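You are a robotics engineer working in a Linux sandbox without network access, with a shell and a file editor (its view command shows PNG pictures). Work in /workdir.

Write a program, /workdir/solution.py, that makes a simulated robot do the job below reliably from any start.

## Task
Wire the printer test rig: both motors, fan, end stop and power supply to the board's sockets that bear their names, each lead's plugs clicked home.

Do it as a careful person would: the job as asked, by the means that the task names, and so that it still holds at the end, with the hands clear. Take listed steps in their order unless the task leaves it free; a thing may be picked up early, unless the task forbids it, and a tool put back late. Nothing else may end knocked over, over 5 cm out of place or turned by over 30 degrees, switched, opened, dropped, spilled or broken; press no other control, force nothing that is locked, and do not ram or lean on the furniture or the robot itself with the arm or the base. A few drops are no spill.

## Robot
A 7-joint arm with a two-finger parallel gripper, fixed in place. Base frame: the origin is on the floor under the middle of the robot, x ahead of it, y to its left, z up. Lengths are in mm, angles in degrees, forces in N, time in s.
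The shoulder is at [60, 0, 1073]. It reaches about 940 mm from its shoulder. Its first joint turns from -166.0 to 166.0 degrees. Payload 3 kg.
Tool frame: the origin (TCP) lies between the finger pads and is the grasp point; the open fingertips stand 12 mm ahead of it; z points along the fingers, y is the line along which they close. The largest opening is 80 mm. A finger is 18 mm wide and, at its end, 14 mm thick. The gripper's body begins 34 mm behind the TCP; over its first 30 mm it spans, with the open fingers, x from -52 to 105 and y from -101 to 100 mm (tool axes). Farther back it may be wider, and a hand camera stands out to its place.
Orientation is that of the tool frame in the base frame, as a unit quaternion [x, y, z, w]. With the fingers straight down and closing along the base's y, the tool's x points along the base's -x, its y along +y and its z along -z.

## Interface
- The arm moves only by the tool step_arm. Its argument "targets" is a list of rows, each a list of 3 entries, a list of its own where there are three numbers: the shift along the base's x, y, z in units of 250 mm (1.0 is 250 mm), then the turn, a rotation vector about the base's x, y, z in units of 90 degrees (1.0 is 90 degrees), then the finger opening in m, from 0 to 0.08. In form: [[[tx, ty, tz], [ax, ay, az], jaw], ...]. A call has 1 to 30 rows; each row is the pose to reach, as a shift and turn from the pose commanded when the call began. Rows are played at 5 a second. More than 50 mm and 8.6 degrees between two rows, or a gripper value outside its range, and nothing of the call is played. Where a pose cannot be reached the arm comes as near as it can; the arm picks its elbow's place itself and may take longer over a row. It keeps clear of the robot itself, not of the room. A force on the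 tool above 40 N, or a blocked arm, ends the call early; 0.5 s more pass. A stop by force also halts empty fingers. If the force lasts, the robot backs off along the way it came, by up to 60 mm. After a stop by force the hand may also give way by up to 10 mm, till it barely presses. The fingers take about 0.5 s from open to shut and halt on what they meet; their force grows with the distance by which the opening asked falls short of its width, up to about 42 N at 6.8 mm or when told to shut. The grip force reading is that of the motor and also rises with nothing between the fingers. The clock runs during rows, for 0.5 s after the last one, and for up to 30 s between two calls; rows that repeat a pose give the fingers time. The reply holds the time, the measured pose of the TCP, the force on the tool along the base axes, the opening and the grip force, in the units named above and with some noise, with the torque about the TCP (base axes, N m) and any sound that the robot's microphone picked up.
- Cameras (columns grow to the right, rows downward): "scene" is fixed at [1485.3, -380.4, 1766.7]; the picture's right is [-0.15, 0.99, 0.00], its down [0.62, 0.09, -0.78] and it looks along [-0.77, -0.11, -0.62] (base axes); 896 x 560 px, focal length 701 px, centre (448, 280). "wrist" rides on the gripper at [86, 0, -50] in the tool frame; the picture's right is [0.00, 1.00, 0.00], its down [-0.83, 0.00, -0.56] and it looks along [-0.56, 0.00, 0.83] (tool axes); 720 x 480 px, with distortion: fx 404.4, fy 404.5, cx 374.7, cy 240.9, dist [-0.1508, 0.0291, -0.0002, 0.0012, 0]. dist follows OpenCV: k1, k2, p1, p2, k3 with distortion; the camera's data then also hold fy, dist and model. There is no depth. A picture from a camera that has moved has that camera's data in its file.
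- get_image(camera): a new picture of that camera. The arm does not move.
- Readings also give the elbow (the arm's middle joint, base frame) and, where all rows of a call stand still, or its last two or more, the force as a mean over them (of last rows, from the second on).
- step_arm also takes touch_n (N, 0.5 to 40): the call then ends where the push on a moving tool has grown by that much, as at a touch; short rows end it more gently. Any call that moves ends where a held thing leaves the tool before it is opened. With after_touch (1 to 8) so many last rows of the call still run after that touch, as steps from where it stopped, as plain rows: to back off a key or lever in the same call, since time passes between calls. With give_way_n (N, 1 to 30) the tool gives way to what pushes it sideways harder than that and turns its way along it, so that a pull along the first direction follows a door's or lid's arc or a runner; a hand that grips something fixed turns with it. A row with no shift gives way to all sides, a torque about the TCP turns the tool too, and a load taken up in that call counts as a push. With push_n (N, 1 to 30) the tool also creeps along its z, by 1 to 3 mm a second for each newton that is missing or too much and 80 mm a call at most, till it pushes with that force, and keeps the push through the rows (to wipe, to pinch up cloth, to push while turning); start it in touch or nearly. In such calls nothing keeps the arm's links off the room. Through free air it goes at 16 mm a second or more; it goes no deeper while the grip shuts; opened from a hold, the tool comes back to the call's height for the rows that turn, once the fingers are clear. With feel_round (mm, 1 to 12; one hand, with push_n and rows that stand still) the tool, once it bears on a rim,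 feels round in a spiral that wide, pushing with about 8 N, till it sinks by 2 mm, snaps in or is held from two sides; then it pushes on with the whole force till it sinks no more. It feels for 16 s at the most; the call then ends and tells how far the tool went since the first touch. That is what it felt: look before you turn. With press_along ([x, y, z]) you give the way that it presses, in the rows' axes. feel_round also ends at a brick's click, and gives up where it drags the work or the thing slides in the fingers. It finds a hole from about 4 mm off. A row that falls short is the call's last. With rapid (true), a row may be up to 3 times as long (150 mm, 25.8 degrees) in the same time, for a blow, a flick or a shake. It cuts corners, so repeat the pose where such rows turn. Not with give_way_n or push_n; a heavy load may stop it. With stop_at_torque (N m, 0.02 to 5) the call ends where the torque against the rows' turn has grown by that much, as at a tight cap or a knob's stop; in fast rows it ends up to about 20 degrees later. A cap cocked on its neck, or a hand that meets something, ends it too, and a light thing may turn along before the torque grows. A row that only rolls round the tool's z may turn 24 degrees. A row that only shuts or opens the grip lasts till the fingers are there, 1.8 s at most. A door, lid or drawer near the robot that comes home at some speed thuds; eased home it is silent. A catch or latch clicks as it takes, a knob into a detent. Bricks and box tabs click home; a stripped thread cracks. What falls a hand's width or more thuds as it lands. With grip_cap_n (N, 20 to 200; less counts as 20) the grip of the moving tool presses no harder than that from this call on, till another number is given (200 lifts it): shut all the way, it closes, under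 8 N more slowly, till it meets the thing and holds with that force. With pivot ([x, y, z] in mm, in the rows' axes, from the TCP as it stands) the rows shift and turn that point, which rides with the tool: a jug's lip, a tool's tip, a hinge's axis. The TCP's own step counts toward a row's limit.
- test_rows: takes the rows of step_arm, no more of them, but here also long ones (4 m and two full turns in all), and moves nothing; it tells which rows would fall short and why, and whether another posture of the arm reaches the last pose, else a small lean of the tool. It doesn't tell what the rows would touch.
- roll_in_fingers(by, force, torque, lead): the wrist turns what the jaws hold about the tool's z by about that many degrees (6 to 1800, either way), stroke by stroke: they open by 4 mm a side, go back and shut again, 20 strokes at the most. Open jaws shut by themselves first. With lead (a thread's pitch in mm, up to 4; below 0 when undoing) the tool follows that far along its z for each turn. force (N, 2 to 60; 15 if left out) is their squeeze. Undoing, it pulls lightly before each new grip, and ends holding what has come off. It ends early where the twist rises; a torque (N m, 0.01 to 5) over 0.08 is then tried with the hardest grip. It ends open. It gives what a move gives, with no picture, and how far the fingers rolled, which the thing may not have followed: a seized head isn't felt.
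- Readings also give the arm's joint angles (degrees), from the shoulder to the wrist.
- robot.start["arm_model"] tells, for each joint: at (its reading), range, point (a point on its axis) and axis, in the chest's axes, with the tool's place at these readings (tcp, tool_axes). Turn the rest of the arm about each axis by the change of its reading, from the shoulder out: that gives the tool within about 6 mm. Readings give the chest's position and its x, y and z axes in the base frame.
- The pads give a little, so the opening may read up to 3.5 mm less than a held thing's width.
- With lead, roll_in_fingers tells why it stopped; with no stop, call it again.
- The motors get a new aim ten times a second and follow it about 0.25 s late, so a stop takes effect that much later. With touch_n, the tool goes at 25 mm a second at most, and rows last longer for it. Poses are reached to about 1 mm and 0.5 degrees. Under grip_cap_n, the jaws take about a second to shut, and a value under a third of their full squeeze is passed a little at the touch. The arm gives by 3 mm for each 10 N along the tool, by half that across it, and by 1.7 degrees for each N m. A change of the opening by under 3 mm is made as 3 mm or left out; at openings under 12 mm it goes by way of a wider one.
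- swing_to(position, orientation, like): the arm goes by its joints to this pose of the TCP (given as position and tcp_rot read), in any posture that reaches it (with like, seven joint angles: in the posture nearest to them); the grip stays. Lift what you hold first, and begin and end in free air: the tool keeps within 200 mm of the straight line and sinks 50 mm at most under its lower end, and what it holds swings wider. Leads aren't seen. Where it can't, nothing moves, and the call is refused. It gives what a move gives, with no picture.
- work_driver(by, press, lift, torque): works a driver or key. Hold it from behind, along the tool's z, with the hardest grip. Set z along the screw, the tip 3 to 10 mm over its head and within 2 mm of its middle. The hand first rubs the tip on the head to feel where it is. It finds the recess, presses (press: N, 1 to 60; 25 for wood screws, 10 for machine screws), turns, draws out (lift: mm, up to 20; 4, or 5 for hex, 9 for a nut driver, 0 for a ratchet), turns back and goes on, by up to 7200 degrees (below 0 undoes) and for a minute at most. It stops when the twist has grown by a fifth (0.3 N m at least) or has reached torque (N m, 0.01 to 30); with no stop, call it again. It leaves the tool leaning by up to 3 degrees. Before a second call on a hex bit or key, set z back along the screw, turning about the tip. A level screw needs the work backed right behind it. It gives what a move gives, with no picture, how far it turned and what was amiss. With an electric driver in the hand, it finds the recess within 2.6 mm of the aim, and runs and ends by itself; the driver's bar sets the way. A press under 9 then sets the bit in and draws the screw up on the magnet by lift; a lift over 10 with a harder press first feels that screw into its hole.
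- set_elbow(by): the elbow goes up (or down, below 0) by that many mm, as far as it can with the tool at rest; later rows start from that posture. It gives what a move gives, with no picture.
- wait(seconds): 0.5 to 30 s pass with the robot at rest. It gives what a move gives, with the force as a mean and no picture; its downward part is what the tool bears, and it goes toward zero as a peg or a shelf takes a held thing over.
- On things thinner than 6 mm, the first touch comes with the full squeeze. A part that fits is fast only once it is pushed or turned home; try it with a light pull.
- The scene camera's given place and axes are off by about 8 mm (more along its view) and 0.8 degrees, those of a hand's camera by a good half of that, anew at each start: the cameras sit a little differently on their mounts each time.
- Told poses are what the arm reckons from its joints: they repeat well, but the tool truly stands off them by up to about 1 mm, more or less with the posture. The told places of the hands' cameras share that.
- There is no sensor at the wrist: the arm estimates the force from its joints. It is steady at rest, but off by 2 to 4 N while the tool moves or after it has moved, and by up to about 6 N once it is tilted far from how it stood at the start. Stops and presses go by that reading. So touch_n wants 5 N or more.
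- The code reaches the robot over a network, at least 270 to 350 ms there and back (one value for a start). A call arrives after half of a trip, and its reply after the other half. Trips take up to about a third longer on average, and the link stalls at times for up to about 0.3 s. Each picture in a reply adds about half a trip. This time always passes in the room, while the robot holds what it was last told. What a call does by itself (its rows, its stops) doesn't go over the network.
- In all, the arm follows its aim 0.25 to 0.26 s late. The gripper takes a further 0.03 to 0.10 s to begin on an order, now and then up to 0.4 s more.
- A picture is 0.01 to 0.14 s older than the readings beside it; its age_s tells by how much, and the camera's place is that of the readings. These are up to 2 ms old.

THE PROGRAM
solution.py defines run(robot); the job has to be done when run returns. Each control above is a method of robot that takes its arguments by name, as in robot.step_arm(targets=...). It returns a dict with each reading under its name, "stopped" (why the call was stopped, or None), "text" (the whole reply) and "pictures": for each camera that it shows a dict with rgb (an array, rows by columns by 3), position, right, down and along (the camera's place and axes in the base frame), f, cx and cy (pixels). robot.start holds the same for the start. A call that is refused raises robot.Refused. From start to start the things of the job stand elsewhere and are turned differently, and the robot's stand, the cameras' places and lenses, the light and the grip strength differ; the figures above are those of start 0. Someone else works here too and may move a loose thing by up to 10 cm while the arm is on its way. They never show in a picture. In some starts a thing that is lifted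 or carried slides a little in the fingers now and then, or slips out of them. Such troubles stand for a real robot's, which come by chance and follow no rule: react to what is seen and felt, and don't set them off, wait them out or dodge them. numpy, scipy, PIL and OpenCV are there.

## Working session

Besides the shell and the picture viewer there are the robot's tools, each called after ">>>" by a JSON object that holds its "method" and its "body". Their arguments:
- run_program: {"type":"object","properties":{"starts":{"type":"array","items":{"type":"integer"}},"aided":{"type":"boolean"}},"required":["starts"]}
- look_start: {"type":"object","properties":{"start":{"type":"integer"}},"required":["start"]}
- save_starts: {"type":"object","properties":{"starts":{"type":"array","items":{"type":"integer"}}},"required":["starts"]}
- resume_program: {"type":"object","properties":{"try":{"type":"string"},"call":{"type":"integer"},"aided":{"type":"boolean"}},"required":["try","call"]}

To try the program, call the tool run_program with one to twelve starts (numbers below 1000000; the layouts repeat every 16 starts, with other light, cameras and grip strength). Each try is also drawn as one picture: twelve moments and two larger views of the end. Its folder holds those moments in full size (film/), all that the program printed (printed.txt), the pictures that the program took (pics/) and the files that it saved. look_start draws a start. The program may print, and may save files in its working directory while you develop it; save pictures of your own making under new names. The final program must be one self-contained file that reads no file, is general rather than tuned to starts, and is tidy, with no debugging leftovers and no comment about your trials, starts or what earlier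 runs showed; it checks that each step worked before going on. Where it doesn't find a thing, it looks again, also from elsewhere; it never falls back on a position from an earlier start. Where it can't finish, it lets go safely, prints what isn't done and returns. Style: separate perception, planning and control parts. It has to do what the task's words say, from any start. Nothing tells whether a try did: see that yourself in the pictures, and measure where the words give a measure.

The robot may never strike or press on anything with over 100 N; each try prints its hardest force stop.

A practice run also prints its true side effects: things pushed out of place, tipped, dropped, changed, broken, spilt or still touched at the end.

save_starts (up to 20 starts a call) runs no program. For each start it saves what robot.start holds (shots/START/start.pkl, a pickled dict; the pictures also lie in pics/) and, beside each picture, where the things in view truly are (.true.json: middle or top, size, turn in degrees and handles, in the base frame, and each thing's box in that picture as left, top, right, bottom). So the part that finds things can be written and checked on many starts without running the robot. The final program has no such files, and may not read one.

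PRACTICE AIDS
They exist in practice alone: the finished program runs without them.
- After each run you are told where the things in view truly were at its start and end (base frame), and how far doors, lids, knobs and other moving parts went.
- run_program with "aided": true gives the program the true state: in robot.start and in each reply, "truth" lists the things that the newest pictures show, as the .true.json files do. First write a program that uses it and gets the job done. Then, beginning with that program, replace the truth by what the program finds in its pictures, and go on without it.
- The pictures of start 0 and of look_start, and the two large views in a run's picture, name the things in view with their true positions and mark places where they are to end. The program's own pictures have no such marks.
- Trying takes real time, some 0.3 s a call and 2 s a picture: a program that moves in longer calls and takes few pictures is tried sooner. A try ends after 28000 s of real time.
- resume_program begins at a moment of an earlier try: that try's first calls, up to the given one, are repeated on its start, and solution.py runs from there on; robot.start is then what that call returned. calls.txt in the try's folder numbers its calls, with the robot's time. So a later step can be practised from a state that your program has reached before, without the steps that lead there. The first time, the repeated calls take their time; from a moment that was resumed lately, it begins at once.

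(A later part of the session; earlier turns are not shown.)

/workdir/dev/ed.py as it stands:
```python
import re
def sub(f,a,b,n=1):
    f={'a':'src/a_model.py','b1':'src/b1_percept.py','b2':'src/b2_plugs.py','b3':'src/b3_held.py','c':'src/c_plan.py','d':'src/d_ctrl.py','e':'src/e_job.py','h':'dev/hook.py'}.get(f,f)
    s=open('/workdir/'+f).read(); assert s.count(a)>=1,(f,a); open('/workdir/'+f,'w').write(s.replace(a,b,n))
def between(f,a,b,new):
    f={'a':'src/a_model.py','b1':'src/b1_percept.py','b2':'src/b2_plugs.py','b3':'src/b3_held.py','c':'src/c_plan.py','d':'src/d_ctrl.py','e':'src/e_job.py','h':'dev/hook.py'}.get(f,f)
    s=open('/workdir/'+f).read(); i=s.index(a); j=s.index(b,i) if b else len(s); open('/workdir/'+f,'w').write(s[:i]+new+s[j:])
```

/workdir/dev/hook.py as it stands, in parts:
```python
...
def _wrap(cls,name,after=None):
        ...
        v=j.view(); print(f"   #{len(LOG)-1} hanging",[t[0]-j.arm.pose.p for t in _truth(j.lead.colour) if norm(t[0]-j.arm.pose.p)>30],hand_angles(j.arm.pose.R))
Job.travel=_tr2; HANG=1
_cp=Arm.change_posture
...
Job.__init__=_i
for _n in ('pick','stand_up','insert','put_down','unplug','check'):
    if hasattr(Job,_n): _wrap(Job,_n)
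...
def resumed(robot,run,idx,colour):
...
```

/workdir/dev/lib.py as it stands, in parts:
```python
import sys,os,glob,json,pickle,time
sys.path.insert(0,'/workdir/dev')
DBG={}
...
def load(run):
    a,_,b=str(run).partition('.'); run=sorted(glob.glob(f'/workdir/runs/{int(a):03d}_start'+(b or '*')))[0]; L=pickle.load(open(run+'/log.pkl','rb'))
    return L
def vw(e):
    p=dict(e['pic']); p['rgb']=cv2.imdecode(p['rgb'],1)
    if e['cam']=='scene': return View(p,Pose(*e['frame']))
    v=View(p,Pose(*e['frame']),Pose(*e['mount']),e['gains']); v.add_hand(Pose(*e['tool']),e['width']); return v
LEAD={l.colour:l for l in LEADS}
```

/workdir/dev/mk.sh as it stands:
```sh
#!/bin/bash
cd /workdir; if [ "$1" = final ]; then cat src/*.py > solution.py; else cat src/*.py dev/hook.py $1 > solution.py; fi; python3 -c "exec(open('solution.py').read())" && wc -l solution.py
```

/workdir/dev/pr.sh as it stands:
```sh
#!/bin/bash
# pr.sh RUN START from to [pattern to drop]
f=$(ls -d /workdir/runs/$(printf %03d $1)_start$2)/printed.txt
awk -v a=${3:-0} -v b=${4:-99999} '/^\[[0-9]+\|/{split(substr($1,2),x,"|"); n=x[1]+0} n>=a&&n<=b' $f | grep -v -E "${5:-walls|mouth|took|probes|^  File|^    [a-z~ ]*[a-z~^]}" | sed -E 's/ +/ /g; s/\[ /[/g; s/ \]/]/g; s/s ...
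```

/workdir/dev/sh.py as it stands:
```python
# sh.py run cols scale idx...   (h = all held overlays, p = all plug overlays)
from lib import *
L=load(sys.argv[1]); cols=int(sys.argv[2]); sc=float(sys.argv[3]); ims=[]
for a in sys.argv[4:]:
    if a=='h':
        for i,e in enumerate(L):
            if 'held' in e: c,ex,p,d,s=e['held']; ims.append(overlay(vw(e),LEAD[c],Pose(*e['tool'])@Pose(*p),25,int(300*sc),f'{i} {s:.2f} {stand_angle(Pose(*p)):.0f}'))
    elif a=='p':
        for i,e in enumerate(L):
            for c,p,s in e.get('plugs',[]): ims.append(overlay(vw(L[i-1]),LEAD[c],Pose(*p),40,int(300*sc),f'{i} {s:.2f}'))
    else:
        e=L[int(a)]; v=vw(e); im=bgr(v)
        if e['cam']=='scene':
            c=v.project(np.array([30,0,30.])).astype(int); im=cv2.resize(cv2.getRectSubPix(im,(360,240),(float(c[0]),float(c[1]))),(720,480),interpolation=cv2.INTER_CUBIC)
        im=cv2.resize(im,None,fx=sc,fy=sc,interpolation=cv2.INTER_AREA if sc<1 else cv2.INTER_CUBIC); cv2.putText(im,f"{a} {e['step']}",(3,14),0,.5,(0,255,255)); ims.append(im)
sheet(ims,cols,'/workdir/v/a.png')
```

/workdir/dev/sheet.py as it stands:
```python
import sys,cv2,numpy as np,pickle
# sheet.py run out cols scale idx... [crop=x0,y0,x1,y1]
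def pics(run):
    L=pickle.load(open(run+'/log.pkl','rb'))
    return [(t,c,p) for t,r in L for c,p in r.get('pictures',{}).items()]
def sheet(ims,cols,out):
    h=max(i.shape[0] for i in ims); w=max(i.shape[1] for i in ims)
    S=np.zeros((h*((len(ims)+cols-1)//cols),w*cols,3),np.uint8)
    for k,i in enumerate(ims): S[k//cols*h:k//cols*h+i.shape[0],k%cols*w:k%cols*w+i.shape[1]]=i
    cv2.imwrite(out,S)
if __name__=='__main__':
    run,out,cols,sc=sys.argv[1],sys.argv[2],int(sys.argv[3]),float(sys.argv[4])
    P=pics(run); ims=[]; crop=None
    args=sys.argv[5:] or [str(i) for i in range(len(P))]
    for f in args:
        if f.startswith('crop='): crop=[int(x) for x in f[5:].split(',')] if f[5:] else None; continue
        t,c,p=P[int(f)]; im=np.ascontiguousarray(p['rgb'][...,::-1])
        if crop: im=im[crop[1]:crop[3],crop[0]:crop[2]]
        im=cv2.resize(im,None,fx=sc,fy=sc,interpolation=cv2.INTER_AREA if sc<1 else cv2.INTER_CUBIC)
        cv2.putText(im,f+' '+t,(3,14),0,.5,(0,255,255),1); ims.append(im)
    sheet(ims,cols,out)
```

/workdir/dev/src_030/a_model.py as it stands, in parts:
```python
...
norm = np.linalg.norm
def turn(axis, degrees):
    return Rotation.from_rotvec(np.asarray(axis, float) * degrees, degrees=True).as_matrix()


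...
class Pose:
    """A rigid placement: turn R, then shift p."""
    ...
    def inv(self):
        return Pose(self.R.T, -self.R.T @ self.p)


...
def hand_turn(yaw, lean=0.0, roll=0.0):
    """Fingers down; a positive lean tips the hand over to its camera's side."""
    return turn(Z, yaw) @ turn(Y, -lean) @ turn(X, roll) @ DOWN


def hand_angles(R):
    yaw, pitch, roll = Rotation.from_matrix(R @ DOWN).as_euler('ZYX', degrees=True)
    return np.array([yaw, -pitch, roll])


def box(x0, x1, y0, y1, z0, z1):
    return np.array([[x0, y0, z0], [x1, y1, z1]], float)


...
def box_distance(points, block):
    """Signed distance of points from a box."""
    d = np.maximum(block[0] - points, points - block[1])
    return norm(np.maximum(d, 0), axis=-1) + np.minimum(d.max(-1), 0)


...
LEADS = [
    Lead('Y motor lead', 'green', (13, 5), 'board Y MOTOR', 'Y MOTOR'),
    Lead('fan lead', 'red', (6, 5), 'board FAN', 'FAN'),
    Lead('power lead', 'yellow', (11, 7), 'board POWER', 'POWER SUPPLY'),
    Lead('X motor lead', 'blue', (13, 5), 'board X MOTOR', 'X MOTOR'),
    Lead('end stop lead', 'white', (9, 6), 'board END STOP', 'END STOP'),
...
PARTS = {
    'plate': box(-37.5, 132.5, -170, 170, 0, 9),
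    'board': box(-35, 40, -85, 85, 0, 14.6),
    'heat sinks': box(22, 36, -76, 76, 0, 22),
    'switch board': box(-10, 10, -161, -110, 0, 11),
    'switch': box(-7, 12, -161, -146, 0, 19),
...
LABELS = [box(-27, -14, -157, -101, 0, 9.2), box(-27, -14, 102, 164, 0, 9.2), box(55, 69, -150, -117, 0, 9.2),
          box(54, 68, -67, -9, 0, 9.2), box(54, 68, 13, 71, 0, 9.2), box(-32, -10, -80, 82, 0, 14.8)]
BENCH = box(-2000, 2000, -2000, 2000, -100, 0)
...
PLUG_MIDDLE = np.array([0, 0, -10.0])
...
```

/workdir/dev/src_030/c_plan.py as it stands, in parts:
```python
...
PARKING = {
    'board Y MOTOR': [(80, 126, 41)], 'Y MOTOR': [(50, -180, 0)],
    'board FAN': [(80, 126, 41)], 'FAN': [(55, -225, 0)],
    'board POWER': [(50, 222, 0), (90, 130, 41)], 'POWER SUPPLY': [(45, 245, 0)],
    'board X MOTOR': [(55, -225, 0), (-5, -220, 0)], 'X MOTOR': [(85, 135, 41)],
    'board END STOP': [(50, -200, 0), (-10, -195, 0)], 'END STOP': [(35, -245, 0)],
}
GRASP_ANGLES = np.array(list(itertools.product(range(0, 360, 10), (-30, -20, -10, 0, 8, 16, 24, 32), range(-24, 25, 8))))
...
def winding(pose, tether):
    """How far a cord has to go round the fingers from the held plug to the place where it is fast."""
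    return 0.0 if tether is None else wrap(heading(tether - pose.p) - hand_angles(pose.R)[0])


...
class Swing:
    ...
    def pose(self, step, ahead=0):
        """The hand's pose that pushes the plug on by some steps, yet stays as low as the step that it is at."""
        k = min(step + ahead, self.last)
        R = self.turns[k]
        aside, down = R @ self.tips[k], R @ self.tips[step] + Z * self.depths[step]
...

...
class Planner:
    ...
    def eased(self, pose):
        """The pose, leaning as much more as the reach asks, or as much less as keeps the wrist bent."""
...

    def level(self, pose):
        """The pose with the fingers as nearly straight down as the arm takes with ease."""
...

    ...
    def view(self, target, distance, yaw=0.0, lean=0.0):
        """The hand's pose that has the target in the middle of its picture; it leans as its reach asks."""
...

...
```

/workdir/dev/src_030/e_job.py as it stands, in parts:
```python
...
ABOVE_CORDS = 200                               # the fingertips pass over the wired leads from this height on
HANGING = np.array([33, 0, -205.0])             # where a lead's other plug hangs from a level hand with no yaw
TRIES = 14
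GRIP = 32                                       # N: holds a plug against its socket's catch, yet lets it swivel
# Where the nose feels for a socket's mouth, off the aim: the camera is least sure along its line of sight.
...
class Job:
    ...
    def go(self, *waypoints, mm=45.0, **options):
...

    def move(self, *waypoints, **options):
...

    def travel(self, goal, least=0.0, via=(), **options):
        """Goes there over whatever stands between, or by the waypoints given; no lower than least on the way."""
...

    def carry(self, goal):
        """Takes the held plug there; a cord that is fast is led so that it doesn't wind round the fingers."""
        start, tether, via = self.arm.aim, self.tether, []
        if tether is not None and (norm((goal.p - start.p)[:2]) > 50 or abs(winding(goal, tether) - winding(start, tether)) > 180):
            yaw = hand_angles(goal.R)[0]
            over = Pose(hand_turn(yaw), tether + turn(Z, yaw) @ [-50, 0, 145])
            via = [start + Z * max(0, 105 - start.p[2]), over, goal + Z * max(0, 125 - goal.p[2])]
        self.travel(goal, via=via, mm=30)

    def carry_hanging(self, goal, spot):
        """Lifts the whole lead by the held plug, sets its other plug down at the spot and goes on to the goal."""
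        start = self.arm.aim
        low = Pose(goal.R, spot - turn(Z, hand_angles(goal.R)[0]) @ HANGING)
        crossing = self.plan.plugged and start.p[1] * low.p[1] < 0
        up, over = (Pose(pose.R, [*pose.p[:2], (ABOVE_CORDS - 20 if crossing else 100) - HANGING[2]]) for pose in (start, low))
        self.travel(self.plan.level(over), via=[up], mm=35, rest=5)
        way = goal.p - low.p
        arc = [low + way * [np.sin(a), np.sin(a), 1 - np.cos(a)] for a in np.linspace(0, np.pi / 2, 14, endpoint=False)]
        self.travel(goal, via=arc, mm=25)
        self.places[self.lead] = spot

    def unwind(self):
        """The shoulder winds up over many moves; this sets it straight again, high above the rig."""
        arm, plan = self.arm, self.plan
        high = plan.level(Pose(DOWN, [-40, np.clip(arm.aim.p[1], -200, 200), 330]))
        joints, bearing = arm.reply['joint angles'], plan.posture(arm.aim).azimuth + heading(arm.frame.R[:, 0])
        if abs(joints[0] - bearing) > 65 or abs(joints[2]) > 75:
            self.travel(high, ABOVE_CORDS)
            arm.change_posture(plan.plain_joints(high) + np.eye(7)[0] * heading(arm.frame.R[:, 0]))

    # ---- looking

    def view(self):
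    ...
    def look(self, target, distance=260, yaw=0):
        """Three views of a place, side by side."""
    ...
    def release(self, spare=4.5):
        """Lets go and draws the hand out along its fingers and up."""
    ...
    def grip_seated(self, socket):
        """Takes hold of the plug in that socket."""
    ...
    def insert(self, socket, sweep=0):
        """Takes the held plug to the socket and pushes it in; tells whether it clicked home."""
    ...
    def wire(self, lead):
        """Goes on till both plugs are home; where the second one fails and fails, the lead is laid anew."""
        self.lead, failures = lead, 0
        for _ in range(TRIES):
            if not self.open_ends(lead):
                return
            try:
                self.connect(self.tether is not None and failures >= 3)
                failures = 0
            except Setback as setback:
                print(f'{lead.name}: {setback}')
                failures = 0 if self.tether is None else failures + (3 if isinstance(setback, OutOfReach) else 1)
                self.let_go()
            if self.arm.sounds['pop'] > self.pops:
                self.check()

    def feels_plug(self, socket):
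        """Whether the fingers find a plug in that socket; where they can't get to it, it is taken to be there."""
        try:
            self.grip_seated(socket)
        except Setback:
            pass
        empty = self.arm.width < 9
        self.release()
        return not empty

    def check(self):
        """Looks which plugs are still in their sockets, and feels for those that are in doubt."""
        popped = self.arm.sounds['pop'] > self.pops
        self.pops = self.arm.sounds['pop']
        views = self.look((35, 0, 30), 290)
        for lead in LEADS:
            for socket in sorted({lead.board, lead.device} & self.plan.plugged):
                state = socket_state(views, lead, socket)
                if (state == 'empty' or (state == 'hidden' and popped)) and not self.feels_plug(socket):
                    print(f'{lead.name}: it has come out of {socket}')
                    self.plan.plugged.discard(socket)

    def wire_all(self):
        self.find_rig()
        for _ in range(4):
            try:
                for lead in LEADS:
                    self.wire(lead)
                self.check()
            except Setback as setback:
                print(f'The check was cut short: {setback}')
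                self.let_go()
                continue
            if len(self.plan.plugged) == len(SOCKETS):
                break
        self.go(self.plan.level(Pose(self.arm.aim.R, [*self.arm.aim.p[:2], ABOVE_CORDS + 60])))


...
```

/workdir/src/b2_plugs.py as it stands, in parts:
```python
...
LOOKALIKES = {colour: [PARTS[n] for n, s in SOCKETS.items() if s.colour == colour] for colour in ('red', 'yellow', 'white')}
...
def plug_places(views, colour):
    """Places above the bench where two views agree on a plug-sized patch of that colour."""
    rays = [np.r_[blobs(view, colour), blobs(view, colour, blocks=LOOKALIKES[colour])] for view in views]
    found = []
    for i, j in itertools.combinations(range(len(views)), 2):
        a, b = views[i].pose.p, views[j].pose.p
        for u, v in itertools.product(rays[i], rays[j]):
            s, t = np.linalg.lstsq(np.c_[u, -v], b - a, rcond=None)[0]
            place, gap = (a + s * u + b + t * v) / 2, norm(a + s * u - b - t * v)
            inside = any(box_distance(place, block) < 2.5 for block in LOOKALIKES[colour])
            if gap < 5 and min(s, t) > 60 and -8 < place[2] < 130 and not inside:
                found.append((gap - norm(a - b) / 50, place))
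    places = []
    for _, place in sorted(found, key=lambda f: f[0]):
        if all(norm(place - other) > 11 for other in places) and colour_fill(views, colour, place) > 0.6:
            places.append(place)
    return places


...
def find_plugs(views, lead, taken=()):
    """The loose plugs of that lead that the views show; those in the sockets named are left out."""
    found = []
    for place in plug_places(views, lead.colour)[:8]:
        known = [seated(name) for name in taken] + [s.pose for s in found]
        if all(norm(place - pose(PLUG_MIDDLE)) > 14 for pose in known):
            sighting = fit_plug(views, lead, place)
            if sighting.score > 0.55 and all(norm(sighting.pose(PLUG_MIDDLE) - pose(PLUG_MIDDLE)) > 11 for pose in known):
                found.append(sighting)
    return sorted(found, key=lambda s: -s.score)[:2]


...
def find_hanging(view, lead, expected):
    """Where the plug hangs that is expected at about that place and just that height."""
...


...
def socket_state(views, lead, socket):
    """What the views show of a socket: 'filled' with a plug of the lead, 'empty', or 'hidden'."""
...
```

View /workdir/v/a.png

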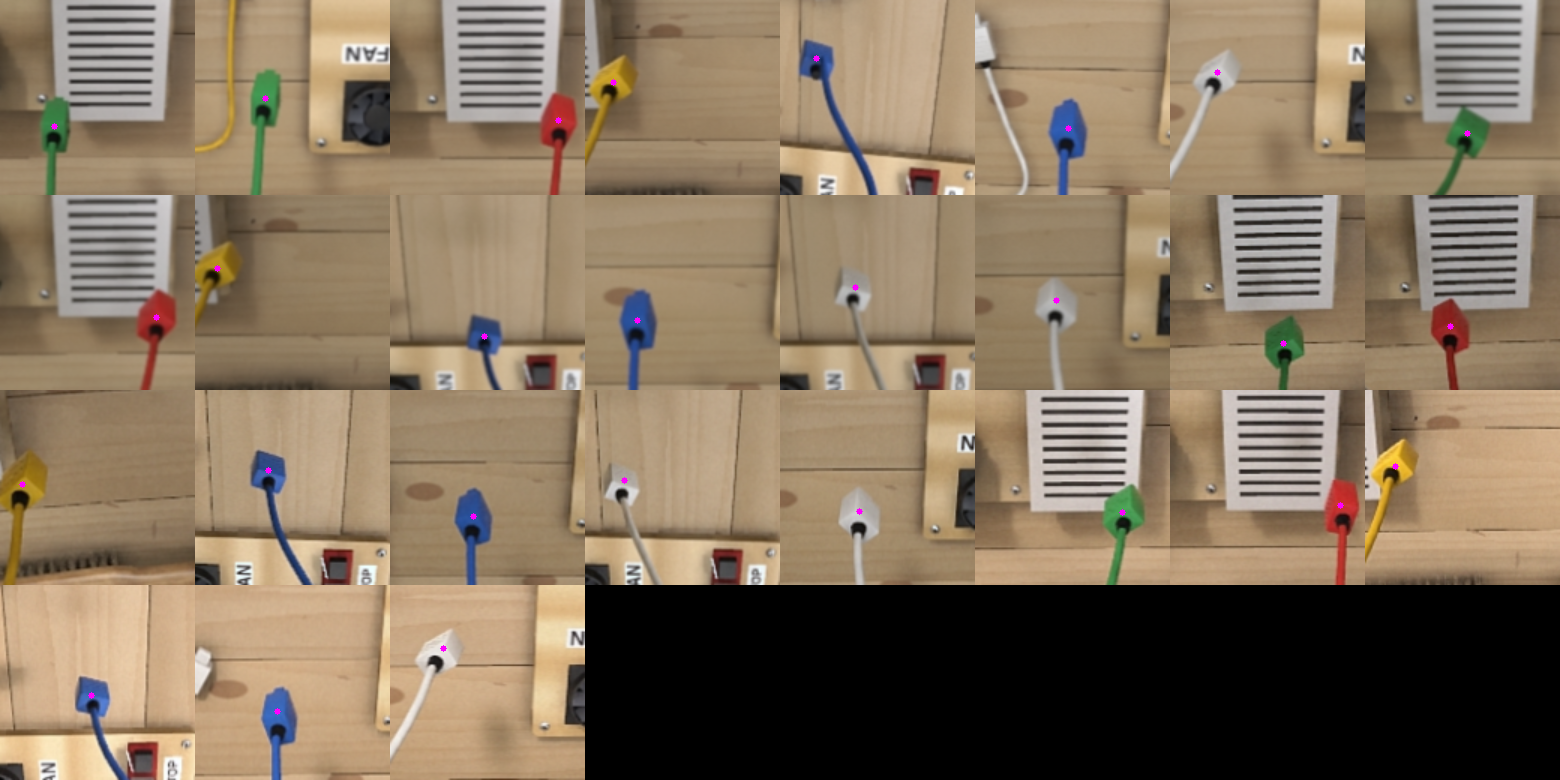

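```bash
cd /workdir; grep -n LABELS src/*; cat > /tmp/e2.py <<'EOF'
import sys; sys.path.insert(0,'/workdir/dev')
from ed import *
sub('a',', box(-32, -10, -80, 82, 0, 14.8)]',']')
sub('a',"""    'board Y MOTOR': [(80, 126, 41)]""","""    'board Y MOTOR': [(80, 126, 41)]""") if 0 else None
sub('c',"""    'board Y MOTOR': [(80, 126, 41)], 'Y MOTOR': [(50, -180, 0)],
    'board FAN': [(80, 126, 41)], 'FAN': [(55, -225, 0)],
    'board POWER': [(50, 222, 0), (90, 130, 41)], 'POWER SUPPLY': [(45, 245, 0)],
    'board X MOTOR': [(55, -225, 0), (-5, -220, 0)], 'X MOTOR': [(85, 135, 41)],
    'board END STOP': [(50, -200, 0), (-10, -195, 0)], 'END STOP': [(35, -245, 0)],
""","""    'board Y MOTOR': [(88, 135, 41)], 'Y MOTOR': [(50, -190, 0)],
    'board FAN': [(88, 135, 41)], 'FAN': [(55, -225, 0)],
    'board POWER': [(42, 195, 0), (90, 135, 41)], 'POWER SUPPLY': [(40, 230, 0)],
    'board X MOTOR': [(65, -222, 0), (5, -220, 0)], 'X MOTOR': [(88, 135, 41)],
    'board END STOP': [(45, -205, 0), (-10, -200, 0)], 'END STOP': [(35, -245, 0)],
""")
between('e','    def carry(self, goal):','    def unwind(self):','''    def carry(self, goal):
        """Takes the held plug there; a cord that is fast is drawn out first, lest its slack catch on the turning hand."""
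        start, tether, via = self.arm.aim, self.tether, []
        if tether is not None and (norm((goal.p - start.p)[:2]) > 50 or abs(winding(goal, tether) - winding(start, tether)) > 30):
            yaw = hand_angles(goal.R)[0]
            self.move(self.plan.eased(start + Z * max(0, 125 - start.p[2])), mm=30)
            via = [Pose(hand_turn(yaw), tether + turn(Z, yaw) @ [-50, 0, 145]), goal + Z * max(0, 125 - goal.p[2])]
        self.travel(goal, via=via, mm=30)

    def carry_hanging(self, goal, spot):
        """Lifts the whole lead by the held plug, sets its other plug down at the spot and goes on to the goal."""
        start, hanging = self.arm.aim, turn(Z, hand_angles(goal.R)[0]) @ HANGING
        low = Pose(goal.R, spot - hanging + Y * np.sign(spot[1]) * DRAG)
        crossing = self.plan.plugged and start.p[1] * low.p[1] < 0
        up, over = (Pose(pose.R, [*pose.p[:2], (ABOVE_CORDS - 20 if crossing else 100) - HANGING[2]]) for pose in (start, low))
        self.travel(self.plan.level(over), via=[up], mm=35, rest=5)
        low = low + (over.p + hanging - find_hanging(self.view(), self.lead, over.p + hanging))
        way = goal.p - low.p
        arc = [low + way * [np.sin(a), np.sin(a), 1 - np.cos(a)] for a in np.linspace(0, np.pi / 2, 14, endpoint=False)]
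        self.travel(goal, via=[Pose(low.R, [*low.p[:2], low.p[2] + 50]), *arc], mm=25)
        self.places[self.lead] = spot

    def shed(self):
        """Wipes off on to the bench a lead that may have caught on the back of the hand."""
        arm, plan = self.arm, self.plan
        spot = np.array([10, np.copysign(320, arm.aim.p[1]), 40])
        tipped = plan.eased(Pose(hand_turn(90, -55), spot))
        self.travel(plan.level(Pose(tipped.R, spot + Z * 40)), ABOVE_CORDS + 60, jaw=30)
        self.go(tipped, tipped + Y * -70, mm=20, touch_n=15)
        self.go(plan.eased(arm.aim + Z * 120), mm=30)

''')
sub('e',"TRIES = 14\n","DRAG = 10                                       # how far the cord draws that plug back as it is set down\nTRIES = 14\n")
between('e','    def feels_plug(self, socket):','    def wire_all(self):','''    def feels_plug(self, socket):
        """Whether the fingers find a plug in that socket; None where they can't get to it."""
        try:
            self.grip_seated(socket)
            found = True
        except Setback:
            found = False if self.arm.width < 9 else None
        self.release()
        return found

    def check(self):
        """Looks which plugs are still in their sockets, and feels for those that are in doubt."""
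        popped = self.arm.sounds['pop'] > self.pops
        if popped:
            self.shed()
        self.pops = self.arm.sounds['pop']
        views = self.look((35, 0, 30), 290)
        for lead in LEADS:
            for socket in sorted({lead.board, lead.device} & self.plan.plugged):
                state = socket_state(views, lead, socket)
                if (state == 'empty' and not self.feels_plug(socket)) or (state == 'hidden' and popped and self.feels_plug(socket) is False):
                    print(f'{lead.name}: it has come out of {socket}')
                    self.plan.plugged.discard(socket)

''')
sub('e',"if self.arm.sounds['pop'] > self.pops:\n                self.check()","if self.arm.sounds['pop'] > self.pops or failures > 3:\n                self.check()")
sub('h',"Job.travel=_tr2; HANG=1","_wrap(None,'find_hanging',lambda r,v,l,e: print(f'   #{len(LOG)-1} hanging',r-e))")
sub('h',"'unplug','check'):","'unplug','check','shed'):")
EOF
python3 /tmp/e2.py; cat > dev/t22.py <<'EOF'
from lib import *
# all white sightings in logged looks, against truth
for run in sys.argv[1:]:
    L=load(run)
    for i,e in enumerate(L):
        st=e['step'] or ''
        if ('plugs' in e and 'white' in st) or (st.startswith('check') and i>=2 and L[i-2]['step']==st and L[i-2]['n']>=e['n']-4):
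            F=Pose(*e['frame']); t=[F.inv(t['centre']) for t in e['truth'] or [] if t['name']=='white plug']
            t0=time.time(); r=find_plugs([vw(L[k]) for k in (i-2,i-1,i)],LEAD['white'],e['plugged'])
            print(run,i,st,[(np.round(s.pose(PLUG_MIDDLE)).tolist(),round(s.score,2),round(min([norm(x-s.pose(PLUG_MIDDLE)) for x in t] or [99]))) for s in r],len(e.get('plugs',[])),round(time.time()-t0))
EOF
python3 dev/t22.py 30.3 30.7 30.14 30.5 27.0 27.7 26.1 24.4 | sed 's/np.float64//g'
```

```text
src/a_model.py:142:LABELS = [box(-27, -14, -157, -101, 0, 9.2), box(-27, -14, 102, 164, 0, 9.2), box(55, 69, -150, -117, 0, 9.2),
src/b2_plugs.py:9:LOOKALIKES['white'] += [PARTS[n] for n in ('supply', 'left motor', 'right motor', 'heat sinks')] + LABELS
30.3 78 pick white board END STOP [([65.0, -281.0, 7.0], (0.9), 3), ([75.0, -328.0, 7.0], (0.9), 3)] 2 2
30.3 87 pick white END STOP [([39.0, -208.0, 8.0], (0.92), 2), ([-21.0, -32.0, 12.0], (0.67), 31)] 1 3
30.3 94 check white  [] 0 6
30.3 97 check white  [([-24.0, -33.0, 21.0], (0.9), 1)] 0 5
30.3 100 pick white END STOP [([-25.0, -33.0, 21.0], (0.86), 2)] 0 3
30.3 103 pick white END STOP [([-24.0, -33.0, 21.0], (0.91), 2)] 0 5
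30.3 106 pick white END STOP [([-24.0, -33.0, 21.0], (0.81), 1)] 0 5
30.3 109 pick white END STOP [([-20.0, -33.0, 16.0], (0.72), 6)] 0 5
30.7 75 pick white board END STOP [([-16.0, -350.0, 7.0], (0.91), 2), ([-30.0, -395.0, 9.0], (0.86), 4)] 2 3
30.7 84 pick white END STOP [([45.0, -187.0, 9.0], (0.93), 1), ([-21.0, -31.0, 12.0], (0.75), 33)] 1 4
30.7 91 check white  [([-20.0, 0.0, 11.0], (0.56), 47)] 0 5
30.14 70 pick white board END STOP [([98.0, -347.0, 6.0], (0.91), 1), ([101.0, -300.0, 6.0], (0.89), 1)] 2 4
30.14 80 pick white END STOP [([39.0, -178.0, 11.0], (0.93), 1)] 1 4
30.14 85 pick white END STOP [([50.0, -196.0, 12.0], (0.91), 2)] 1 4
30.14 92 check white  [] 0 4
30.5 80 pick white board END STOP [([68.0, -328.0, 6.0], (0.93), 3), ([92.0, -286.0, 5.0], (0.92), 3)] 2 2
30.5 89 pick white END STOP [([35.0, -206.0, 8.0], (0.92), 3)] 1 3
30.5 96 check white  [] 0 4
27.0 73 pick white board END STOP [([-18.0, -323.0, 7.0], (0.92), 2), ([5.0, -365.0, 7.0], (0.92), 2)] 2 2
27.0 81 pick white END STOP [([51.0, -205.0, 9.0], (0.91), 2)] 1 3
27.0 88 check white  [([-21.0, -33.0, 14.0], (0.7), 31), ([-20.0, -0.0, 11.0], (0.56), 47)] 0 4
27.0 105 check green  [([-20.0, 0.0, 10.0], (0.55), 47)] 0 5Traceback (most recent call last):
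  File "/workdir/dev/t22.py", line 4, in <module>
    L=load(run)
  File "/workdir/dev/lib.py", line 18, in load
    a,_,b=str(run).partition('.'); run=sorted(glob.glob(f'/workdir/runs/{int(a):03d}_start'+(b or '*')))[0]; L=pickle.load(open(run+'/log.pkl','rb'))
                                                                                                                           ~~~~^^^^^^^^^^^^^^^^^^^^^
FileNotFoundError: [Errno 2] No such file or directory: '/workdir/runs/024_start4/log.pkl'
```

```bash
cd /workdir; cat > /tmp/e3.py <<'EOF'
import sys; sys.path.insert(0,'/workdir/dev')
from ed import *
sub('b2',"for block in LOOKALIKES[colour])\n            if gap","for block in LOOKALIKES[colour] + [PARTS['board']])\n            if gap")
sub('b2',"""            if sighting.score > 0.55 and all(norm(sighting.pose(PLUG_MIDDLE) - pose(PLUG_MIDDLE)) > 11 for pose in known):
""","""            middle = sighting.pose(PLUG_MIDDLE)
            apart = all(norm(middle - pose(PLUG_MIDDLE)) > 11 for pose in known)
            if sighting.score > 0.55 and apart and box_distance(middle, PARTS['board']) > 3.5:
""")
EOF
python3 /tmp/e3.py; python3 dev/t22.py 30.3 30.7 27.0 | sed 's/np.float64//g'
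cat > dev/x9.py <<'EOF'
def _run(robot):
    job=resumed(robot,'030_start3',92,'white'); a=job.arm
    a.sounds['pop']=2
    job.check(); job.wire(job.lead); job.check()
    print(job.plan.plugged)
DOTS=0
EOF
dev/mk.sh dev/x9.py
```

```text
30.3 78 pick white board END STOP [([65.0, -281.0, 7.0], (0.9), 3), ([75.0, -328.0, 7.0], (0.9), 3)] 2 2
30.3 87 pick white END STOP [([39.0, -208.0, 8.0], (0.92), 2)] 1 4
30.3 94 check white  [] 0 6
30.3 97 check white  [([-24.0, -33.0, 21.0], (0.9), 1)] 0 6
30.3 100 pick white END STOP [([-25.0, -33.0, 21.0], (0.86), 2)] 0 3
30.3 103 pick white END STOP [([-24.0, -33.0, 21.0], (0.91), 2)] 0 6
30.3 106 pick white END STOP [([-24.0, -33.0, 21.0], (0.81), 1)] 0 5
30.3 109 pick white END STOP [] 0 6
30.7 75 pick white board END STOP [([-16.0, -350.0, 7.0], (0.91), 2), ([-30.0, -395.0, 9.0], (0.86), 4)] 2 4
30.7 84 pick white END STOP [([45.0, -187.0, 9.0], (0.93), 1)] 1 4
30.7 91 check white  [] 0 6
27.0 73 pick white board END STOP [([-18.0, -323.0, 7.0], (0.92), 2), ([5.0, -365.0, 7.0], (0.92), 2)] 2 2
27.0 81 pick white END STOP [([51.0, -205.0, 9.0], (0.91), 2)] 1 3
27.0 88 check white  [] 0 5
27.0 105 check green  [] 0 5
1778 solution.py
```

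>>> {"method": "resume_program", "body": {"try": "030_start3", "call": 483, "aided": true}}

```text
start 3: the program ran to its end; ended at 1246 s after 165 calls; force stops 0; side effects: none; picture: runs/032_start3/film.png
truly, at the start (base frame, mm): green motor lead middle [831.0, 220.0, 883.0]; green plug middle [758.0, 245.0, 885.0], turned -91.0 degrees; green plug middle [757.0, 197.0, 885.0], turned -91.0 degrees; red fan lead middle [721.0, 156.0, 883.0]; red plug middle [646.0, 174.0, 885.0], turned -85.0 degrees; red plug middle [650.0, 126.0, 885.0], turned -85.0 degrees; yellow power lead middle [747.0, -349.0, 883.0]; yellow plug middle [675.0, -318.0, 885.0], turned -97.0 degrees; yellow plug middle [673.0, -366.0, 885.0], turned -96.0 degrees; white switch lead middle [805.0, -394.0, 884.0]; white plug middle [728.0, -386.0, 886.0], turned -78.0 degrees; white plug middle [738.0, -434.0, 885.0], turned -76.0 degrees; blue motor lead middle [689.0, -555.0, 883.0]; blue plug middle [616.0, -533.0, 885.0], turned -89.0 degrees; blue plug middle [617.0, -581.0, 885.0], turned -89.0 degrees
truly, at the end (base frame, mm): green motor lead middle [726.0, -99.0, 954.0]; green plug middle [746.0, -144.0, 950.0], turned -90.0 degrees; green plug middle [663.0, -72.0, 915.0], turned -90.0 degrees; red fan lead middle [718.0, -142.0, 950.0]; red plug middle [726.0, -209.0, 914.0], turned -89.0 degrees; red plug middle [664.0, -105.0, 915.0], turned -91.0 degrees; yellow power lead middle [700.0, -4.0, 942.0]; yellow plug middle [663.0, -39.0, 915.0], turned -90.0 degrees; yellow plug middle [682.0, 29.0, 940.0], turned 90.0 degrees; white switch lead middle [654.0, -184.0, 932.0]; white plug middle [663.0, -233.0, 914.0], turned -91.0 degrees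; white plug middle [664.0, -138.0, 915.0], turned -90.0 degrees; blue motor lead middle [720.0, -131.0, 969.0]; blue plug middle [663.0, -171.0, 916.0], turned -89.0 degrees; blue plug middle [747.0, -64.0, 950.0], turned -91.0 degrees; glass wash jar middle [890.0, -80.0, 925.0], turned -90.0 degrees
truly, parts that move: filament dryer dial turns from 0 (shut) to 180 (open) degrees: 0 at the start, 0 to 0 on the way, 0 at the end; top bench drawer unit drawer slides from 0 (shut) to 455 (open) mm: 0 at the start, 0 to 0 on the way, 0 at the end; frame corner screw turns from 0 (shut) to 1440 (open) degrees: 0 at the start, 0 to 0 on the way, 0 at the end; spares case latch slides from 0 (shut) to 26 (open) mm: 0 at the start, 0 to 0 on the way, 0 at the end
 dip -2 roll 3 sc 0.87 err [-0.9  1.5  0.5] 2
   grasp [-47.5  -0.    0. ] [   8.2 -277.1   18.3] open 31 w 16.0 cost 2.1 others 144
   grasp [-153.  -20.    0.] [ 108.4 -318.4   15.5] open 31 w 16.0 cost 6.8 others 51
   took w 15.6 f 28.3 off [-0.6 -0.5 -0.3]
   #16 held [3.1 5.7] 66 sc 0.72 w 16 exp [2.9 7.1] 68 true [1.4 5.9] [65, 117]
[67|1064] stand_up white board END STOP
   wall ([-1.0, -118.0, 24.0], 42, np.float64(7.0), 13)
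   swing 2/3/6 2/6/10 3/7/13 5/7/14 8/6/11 11/5/11 13/4/9
   #17 held [0.1 5.7] 24 sc 0.76@24 0.70@25 w 15 exp [-0.8  6.5] 15 true [-1.4  6.4] [24, 20]
   #18 hanging [ -4.7 -21.8   0. ]
[81|1098] insert white board END STOP
   #19 held [-1.3  6.6] 24 sc 0.63 w 16 exp [0.1 5.7] 24 true [-2.6  7.1] [26, 24]
   mouth [-0.1  0.4  0. ]
   probes [5.8, 5.9, 5.7, 6.8] -> [0. 0.] hand [ 0.2 23.6  0.2]
   push 5.8/8 5.3/12 4.0/11 3.7/12 3.1/13 0.5/8 True grip 27.5
[97|1126] pick white END STOP
   #22 plug [  50.2 -201.     8.4] dir -45 dip 18 roll 1 sc 0.87 err [-0.6  1.9 -0.2] 3
   grasp [135.4  -0.    0. ] [  48.2 -199.    15.7] open 28 w 16.0 cost 1.5 others 101
   took w 15.2 f 26.4 off [-0.6 -0.9 -0.3]
   #24 held [0.9 4.5] 110 sc 0.63 w 15 exp [2.8 7. ] 72 true [5.4 7.1] [71, 111]
[110|1149] stand_up white END STOP
   wall None
   wall None
end stop lead: the plug can not be stood up as it is held
[111|1152] put_down white 
     [113] [  45.7 -205.8   20.7] F [-1.3 -1.2 -0.6] w 15.2 26.0 stopped in row 7: the force on the tool changed by as much as was aske 
[117|1162] pick white END STOP
   #27 plug [  46.  -204.8    8.9] dir -59 dip 20 roll 2 sc 0.88 err [0.1 2.  0.2] 3
   grasp [120.6  -0.    0. ] [  44.6 -202.4   16.2] open 29 w 16.0 cost 1.5 others 104
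   took w 15.2 f 26.8 off [0.4 0.  0.4]
   #29 held [4.8 8. ] 68 sc 0.69 w 15 exp [2.7 7.8] 70 true [5.3 8.2] [68, 112]
[130|1187] stand_up white END STOP
   wall ([-1.0, -118.0, 24.0], 42, np.float64(7.0), 13)
   swing 2/4/8 2/7/13 4/8/13 8/6/10 12/4/6 13/3/5
   #30 held [0.2 9.3] 28 sc 0.62@28 0.52@29 w 15 exp [0.  9.6] 19 true [-0.3  9.6] [26, 24]
[141|1205] insert white END STOP
   #31 held [0.1 9.5] 29 sc 0.84 w 16 exp [0.2 9.3] 28 true [-1.4 10.2] [29, 27]
   mouth [0.7 0.5 0. ]
   probes [6.9, 7.2, 5.8] -> [-2.  0.] hand [-0.6 28.8  0.4]
   push 5.7/8 5.3/11 4.3/11 3.7/13 2.9/11 0.6/10 True grip 27.8
[157|1239] check white 
{'board FAN', 'POWER SUPPLY', 'board X MOTOR', 'Y MOTOR', 'FAN', 'board END STOP', 'X MOTOR', 'END STOP', 'board Y MOTOR', 'board POWER'}
cpu 32
```

```bash
cd /workdir; dev/pr.sh 32 3 0 67; python3 dev/sh.py 32.3 7 0.75 h; cp v/a.png v/b.png; python3 dev/sh.py 32.3 3 0.6 1 14 24; python3 -c "
import cv2,numpy as np
a=cv2.imread('/workdir/v/a.png');b=cv2.imread('/workdir/v/b.png');w=max(a.shape[1],b.shape[1]);f=lambda x:np.pad(x,((0,0),(0,w-x.shape[1]),(0,0)));cv2.imwrite('/workdir/v/a.png',np.vstack([f(a),f(b)]))"; cat src/b3_held.py
```

```text
[0|932] check white 
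[0|932] shed white 
 state END STOP empty
end stop lead: it has come out of END STOP
 state board END STOP empty
 [18] [-6.2 -33.4 57.6] F [-1. -1.8 2.5] w 23.2 0.1 STOP7 the force on the tool cha
end stop lead: it has come out of board END STOP
[22|979] pick white board END STOP
 #5 none; truth [array([-22.7, -273.8, 7.5]), array([20.3, -268.8, 5.5])]
 #8 plug [-23.3 -272.5 8.1] dir -100 dip 8 roll 5 sc 0.95 err [-0.6 1.3 0.6] 1
 #8 plug [20.1 -267.3 6.7] dir -105 dip 2 roll 4 sc 0.93 err [-0.2 1.5 1.2] 3
 grasp [80.5 -0. 0.] [-22.8 -269.6 14.8] open 24 w 16.0 cost 4.1 others 359
 grasp [64.9 -0. 0.] [20.9 -264.4 13.1] open 32 w 16.0 cost 2.3 others 358
 #10 held [4.5 6.2] 90 sc 0.54@119 0.43@4 0.69@90 0.59@101 w 15 exp [1.7 6.3] 88 true [5. 6.4] [90, 90]
[41|1012] stand_up white board END STOP
 wall ([-1.0, -118.0, 24.0], 42, np.float64(7.0), 19)
 [43] [-0.8 -101.2 37.1] F [-2.5 0.9 0.8] w 15.2 27.6 STOP4 the force on the tool cha
end stop lead: something is in the way of the plug
[44|1022] put_down white 
 #11 hanging [1.3 -21.5 0.]
[54|1045] pick white board END STOP
 #14 plug [6.3 -275.1 10.8] dir 132 dip 23 roll 9 sc 0.92 err [-0.2 1.6 0.1] 5
 #14 plug [113.9 -315. 6.] dir 37 dip -2 roll 3 sc 0.87 err [-0.9 1.5 0.5] 2
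 grasp [-47.5 -0. 0.] [8.2 -277.1 18.3] open 31 w 16.0 cost 2.1 others 144
 grasp [-153. -20. 0.] [108.4 -318.4 15.5] open 31 w 16.0 cost 6.8 others 51
 #16 held [3.1 5.7] 66 sc 0.72 w 16 exp [2.9 7.1] 68 true [1.4 5.9] [65, 117]
[67|1064] stand_up white board END STOP
 wall ([-1.0, -118.0, 24.0], 42, np.float64(7.0), 13)
 swing 2/3/6 2/6/10 3/7/13 5/7/14 8/6/11 11/5/11 13/4/9
 #17 held [0.1 5.7] 24 sc 0.76@24 0.70@25 w 15 exp [-0.8 6.5] 15 true [-1.4 6.4] [24, 20]
 #18 hanging [-4.7 -21.8 0.]


# ---- a plug between the pads

def slipped(held, x, y, z, degrees):
    """A held plug after a shift and a turn about its middle."""
    R = turn(Y, degrees)
    middle = held(PLUG_MIDDLE)
    return Pose(R, middle + [x, y, z] - R @ middle) @ held


def can_be_held(held):
    return pad_patch(held)[1] > 35 and -130 < stand_angle(held) < 130


Outline = namedtuple('Outline', 'points normals radii worth any_colour')


class HeldPlug:
    """Fits a plug's outline to the edges in a view of the hand; a state is a slip from the expected pose."""

    def __init__(self, view, lead, expected, width, doubt):
        self.view, self.model, self.expected, self.width = view, PlugModel(lead), expected, width
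        self.doubt = np.array([doubt, 2, doubt, 4 * doubt])
        self.slopes = {}
        for sigma in (1.6, 0.8):
            soft = cv2.GaussianBlur(np.sqrt(view.rgb + 8), (0, 0), sigma)
            self.slopes[sigma] = [cv2.Sobel(soft, cv2.CV_32F, *order) * sigma / 8 for order in ((1, 0), (0, 1))]
        hue = cv2.GaussianBlur(view.rgb + 6, (0, 0), 0.8)
        hue /= hue.sum(2, keepdims=True)
        own = np.median(view.sample(hue, view.tool(expected(skin(box(-4, 4, -1, 1, -14, -6), 2)))), 0)
        self.alike = np.float32(ramp(norm(hue - own, axis=2), 0.04 + 0.5 * norm(own - 1 / 3), 0.015 + 0.2 * norm(own - 1 / 3)))

    def edge_strength(self, sigma, pixels, outline):
        """How clearly the plug ends at those pixels; the last but one axis runs along the outline."""
        right, down = (self.view.read(slope, pixels) for slope in self.slopes[sigma])
        inside = np.maximum(self.view.read(self.alike, pixels - 2.5 * sigma * outline.normals), outline.any_colour)
        return norm(right * outline.normals[:, :1] + down * outline.normals[:, 1:], axis=-1) * (0.25 + 0.75 * inside)

    def outline(self, held):
        """The edges of the silhouette and of the body's nearest face: tool-frame points, outward in the picture."""
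        view = self.view
        pieces = list(held(self.model.cores[:3]))
        towards = held.R[:, :2].T @ (CAMERA_AT - held.p) * abs(held.R[1, 1::-1])
        side = np.argmax(abs(towards))
        pieces.append(pieces[0][self.model.cores[0][:, side] * towards[side] > 0])
        radii = self.model.radii[[0, 1, 2, 0]]
        shapes, scale = [view.project(view.tool(piece)) for piece in pieces], view.scale(view.tool(held.p))
        rows = []
        for k, (piece, shape) in enumerate(zip(pieces, shapes)):
            order = cv2.convexHull(np.float32(shape), returnPoints=False)[:, 0]
            for i, j in zip(order, np.roll(order, -1)):
                edge = shape[j] - shape[i]
                if norm(edge) < 3 or (k == 3 and abs(edge[1]) > abs(edge[0])):
                    continue
                count = int(norm(edge) / 3) + 1
                along = (np.arange(count)[:, None] + 0.5) / count
                normal = edge[::-1] * [1, -1] / norm(edge)
                pixels = shape[i] + along * edge + normal * radii[k] * scale
                bare = pixels[:, 1] < view.size[1] - 6
                for m in {0, 1, 2} - {k} if k < 3 else ():
                    bare &= outline_distance(pixels, shapes[m]) > (radii[m] + 0.5) * scale
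                rows += [(*point, *normal, radii[k], k) for point in (piece[i] + along * (piece[j] - piece[i]))[bare]]
        points, normals, radii, piece = np.split(np.array(rows), [3, 5, 6], axis=1)
        middle, half = held(PLUG_MIDDLE)[1], self.width / 2 - radii[:, 0]
        pinched = (piece[:, 0] == 0) & (abs(normals[:, 0]) > 0.7) & (abs(points[:, 0]) < 10) & (points[:, 2] < 12.5)
        points[pinched, 1] = np.clip(points[:, 1], middle - half, middle + half)[pinched]
        return Outline(points, normals, radii, np.where(pinched, 0.3, 1.0), (piece[:, 0] == 2) | (normals[:, 1] > 0.7))

    def shown(self, points, outline):
        local = self.view.pose.inv(self.view.tool(points))
        return self.view.pixels_of(local) + outline.normals * outline.radii * self.view.focal[0] / local[..., 2:]

    def unlikeliness(self, states):
        return np.log1p(((states / self.doubt) ** 2).sum(-1))

    def search(self):
        """The best states on a coarse grid, one for each of three ranges of the angle."""
        view = self.view
        shifts = np.stack(np.meshgrid(np.arange(-8, 8.1, 1.0), (-1, 0, 1), np.arange(-8.25, 8.3, 0.75)), -1).reshape(-1, 1, 3)
        inside = np.concatenate([skin(box(-5, 5, -3, 3, -17, -3), 5), skin(box(-1, 1, -1, 1, 1, 5), 2)])
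        best = []
        for degrees in np.arange(-35, 36, 5):
            held = slipped(self.expected, 0, 0, 0, degrees)
            outline = self.outline(held)
            strength = self.edge_strength(1.6, self.shown(outline.points + shifts, outline), outline)
            states = np.c_[shifts[:, 0], np.full(len(shifts), degrees)]
            score = np.average(strength / (strength + 0.35), 1, outline.worth) - 0.012 * self.unlikeliness(states)
            score += 0.25 * view.sample(self.alike, view.tool(held(inside) + shifts)).mean(1)
            best.append((score.max(), *states[np.argmax(score)]))
        return [np.array(max(best[k:k + 5])[1:]) for k in (0, 5, 10)]

    def refine(self, state):
        """The state near that one whose outline lies on edges, and the share of it that does."""
        for reach in (5, 4, 3, 2):
            steps = np.arange(-reach, reach + 0.01, 0.2)[:, None]
            held = slipped(self.expected, *state)
            outline = self.outline(held)
            pixels = self.shown(outline.points, outline)
            strength = self.edge_strength(0.8, pixels + steps[:, None] * outline.normals, outline)
            peak = np.argmax(strength * (1 - 0.25 * (steps / reach) ** 2), 0)
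            height = strength[peak, np.arange(len(peak))]
            weight = outline.worth * (abs(steps[peak, 0]) < reach - 0.1) * height / (height + 0.3)
            edges, own = pixels + steps[peak] * outline.normals, held.inv(outline.points)

            def misses(s):
                off = ((self.shown(slipped(self.expected, *s)(own), outline) - edges) * outline.normals).sum(1)
                return np.r_[off * weight, s / self.doubt * 0.5]

            fit = least_squares(misses, state, loss='soft_l1', f_scale=0.3, xtol=1e-3)
            state = fit.x
        return state, np.average((abs(fit.fun[:-4]) < 0.7 * weight) & (height > 0.15), weights=outline.worth)


def find_held(view, lead, expected, width, doubt):
    """The pose of the plug in the tool frame, which may be off the expected one by about doubt (mm)."""
    plug = HeldPlug(view, lead, expected, width, doubt)
    fits = [plug.refine(state) for state in [np.zeros(4)] + plug.search()]
    fits = [fit for fit in fits if can_be_held(slipped(expected, *fit[0]))] or [(np.zeros(4), 0.0)]
    state, score = max(fits, key=lambda fit: fit[1] - 0.04 * plug.unlikeliness(fit[0]))
    return Sighting(slipped(expected, *state), score)
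```

View /workdir/v/a.png

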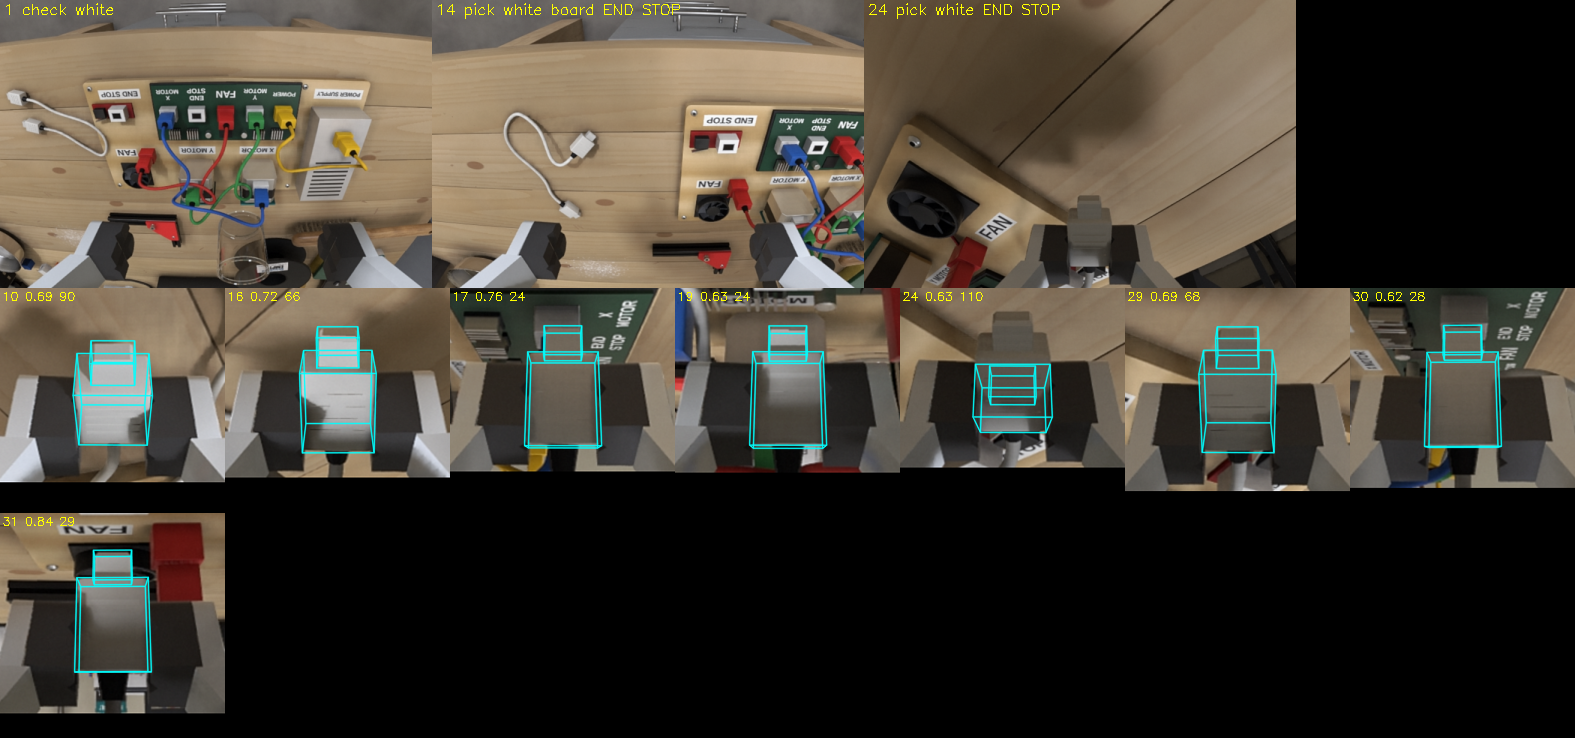

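```bash
cd /workdir; cat dev/t12.py; ls runs/*/log.pkl | tr '\n' ' '
```

```text
from heldset import *
import multiprocessing as mp
cv2.setNumThreads(1)
S=pickle.load(open('/workdir/dev/held.pkl','rb'))
def one(s):
    r=find_held(vw(s['e']),LEAD[s['c']],Pose(*s['ex']),s['e']['width'],s['doubt']); return (r.pose.R,r.pose.p),r.score
def report(S,res,show=True):
    E=np.array([err(s,Pose(*r[0])) for s,r in zip(S,res)]); up=E[:,6]<45
    for name,m in (('up',up),('flat',~up)):
        med=np.median(E[m],0); print(name,m.sum(),'median',med,'mad',1.48*np.median(abs(E[m]-med),0))
        bad=[i for i in np.where(m)[0] if abs(E[i,3]-med[3])>7.5 or abs(E[i,4]-med[4])>2.5 or abs(E[i,5]-med[5])>2]
        print(' bad',len(bad))
        if show:
            for i in bad: print('  ',i,S[i]['name'],S[i]['c'],S[i]['e']['step'],f"sc {res[i][1]:.2f} d {S[i]['doubt']} ex {stand_angle(Pose(*S[i]['ex'])):.0f} got {stand_angle(Pose(*res[i][0])):.0f}",np.round(S[i]['bs']),E[i,[0,1,4,5]].round(1))
if __name__=='__main__':
    if sys.argv[1:]==['old']: res=[(s['got'],s['sc']) for s in S]
    else:
        with mp.Pool(2) as p: res=p.map(one,S)
        pickle.dump(res,open('/workdir/dev/heldres.pkl','wb'))
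    report(S,res)
runs/002_start4/log.pkl runs/003_start4/log.pkl runs/004_start7/log.pkl runs/005_start4/log.pkl runs/006_start4/log.pkl runs/007_start4/log.pkl runs/008_start4/log.pkl runs/009_start4/log.pkl runs/010_start4/log.pkl runs/011_start4/log.pkl runs/012_start4/log.pkl runs/013_start1/log.pkl runs/013_start4/log.pkl runs/014_start7/log.pkl runs/015_start7/log.pkl runs/016_start10/log.pkl runs/017_start4/log.pkl runs/017_start7/log.pkl runs/018_start4/log.pkl runs/018_start7/log.pkl runs/019_start7/log.pkl runs/020_start1/log.pkl runs/020_start4/log.pkl runs/026_start1/log.pkl runs/027_start0/log.pkl runs/027_start14/log.pkl runs/027_start7/log.pkl runs/029_start14/log.pkl runs/030_start14/log.pkl runs/030_start3/log.pkl runs/030_start5/log.pkl runs/030_start7/log.pkl runs/031_start3/log.pkl runs/032_start3/log.pkl 
```

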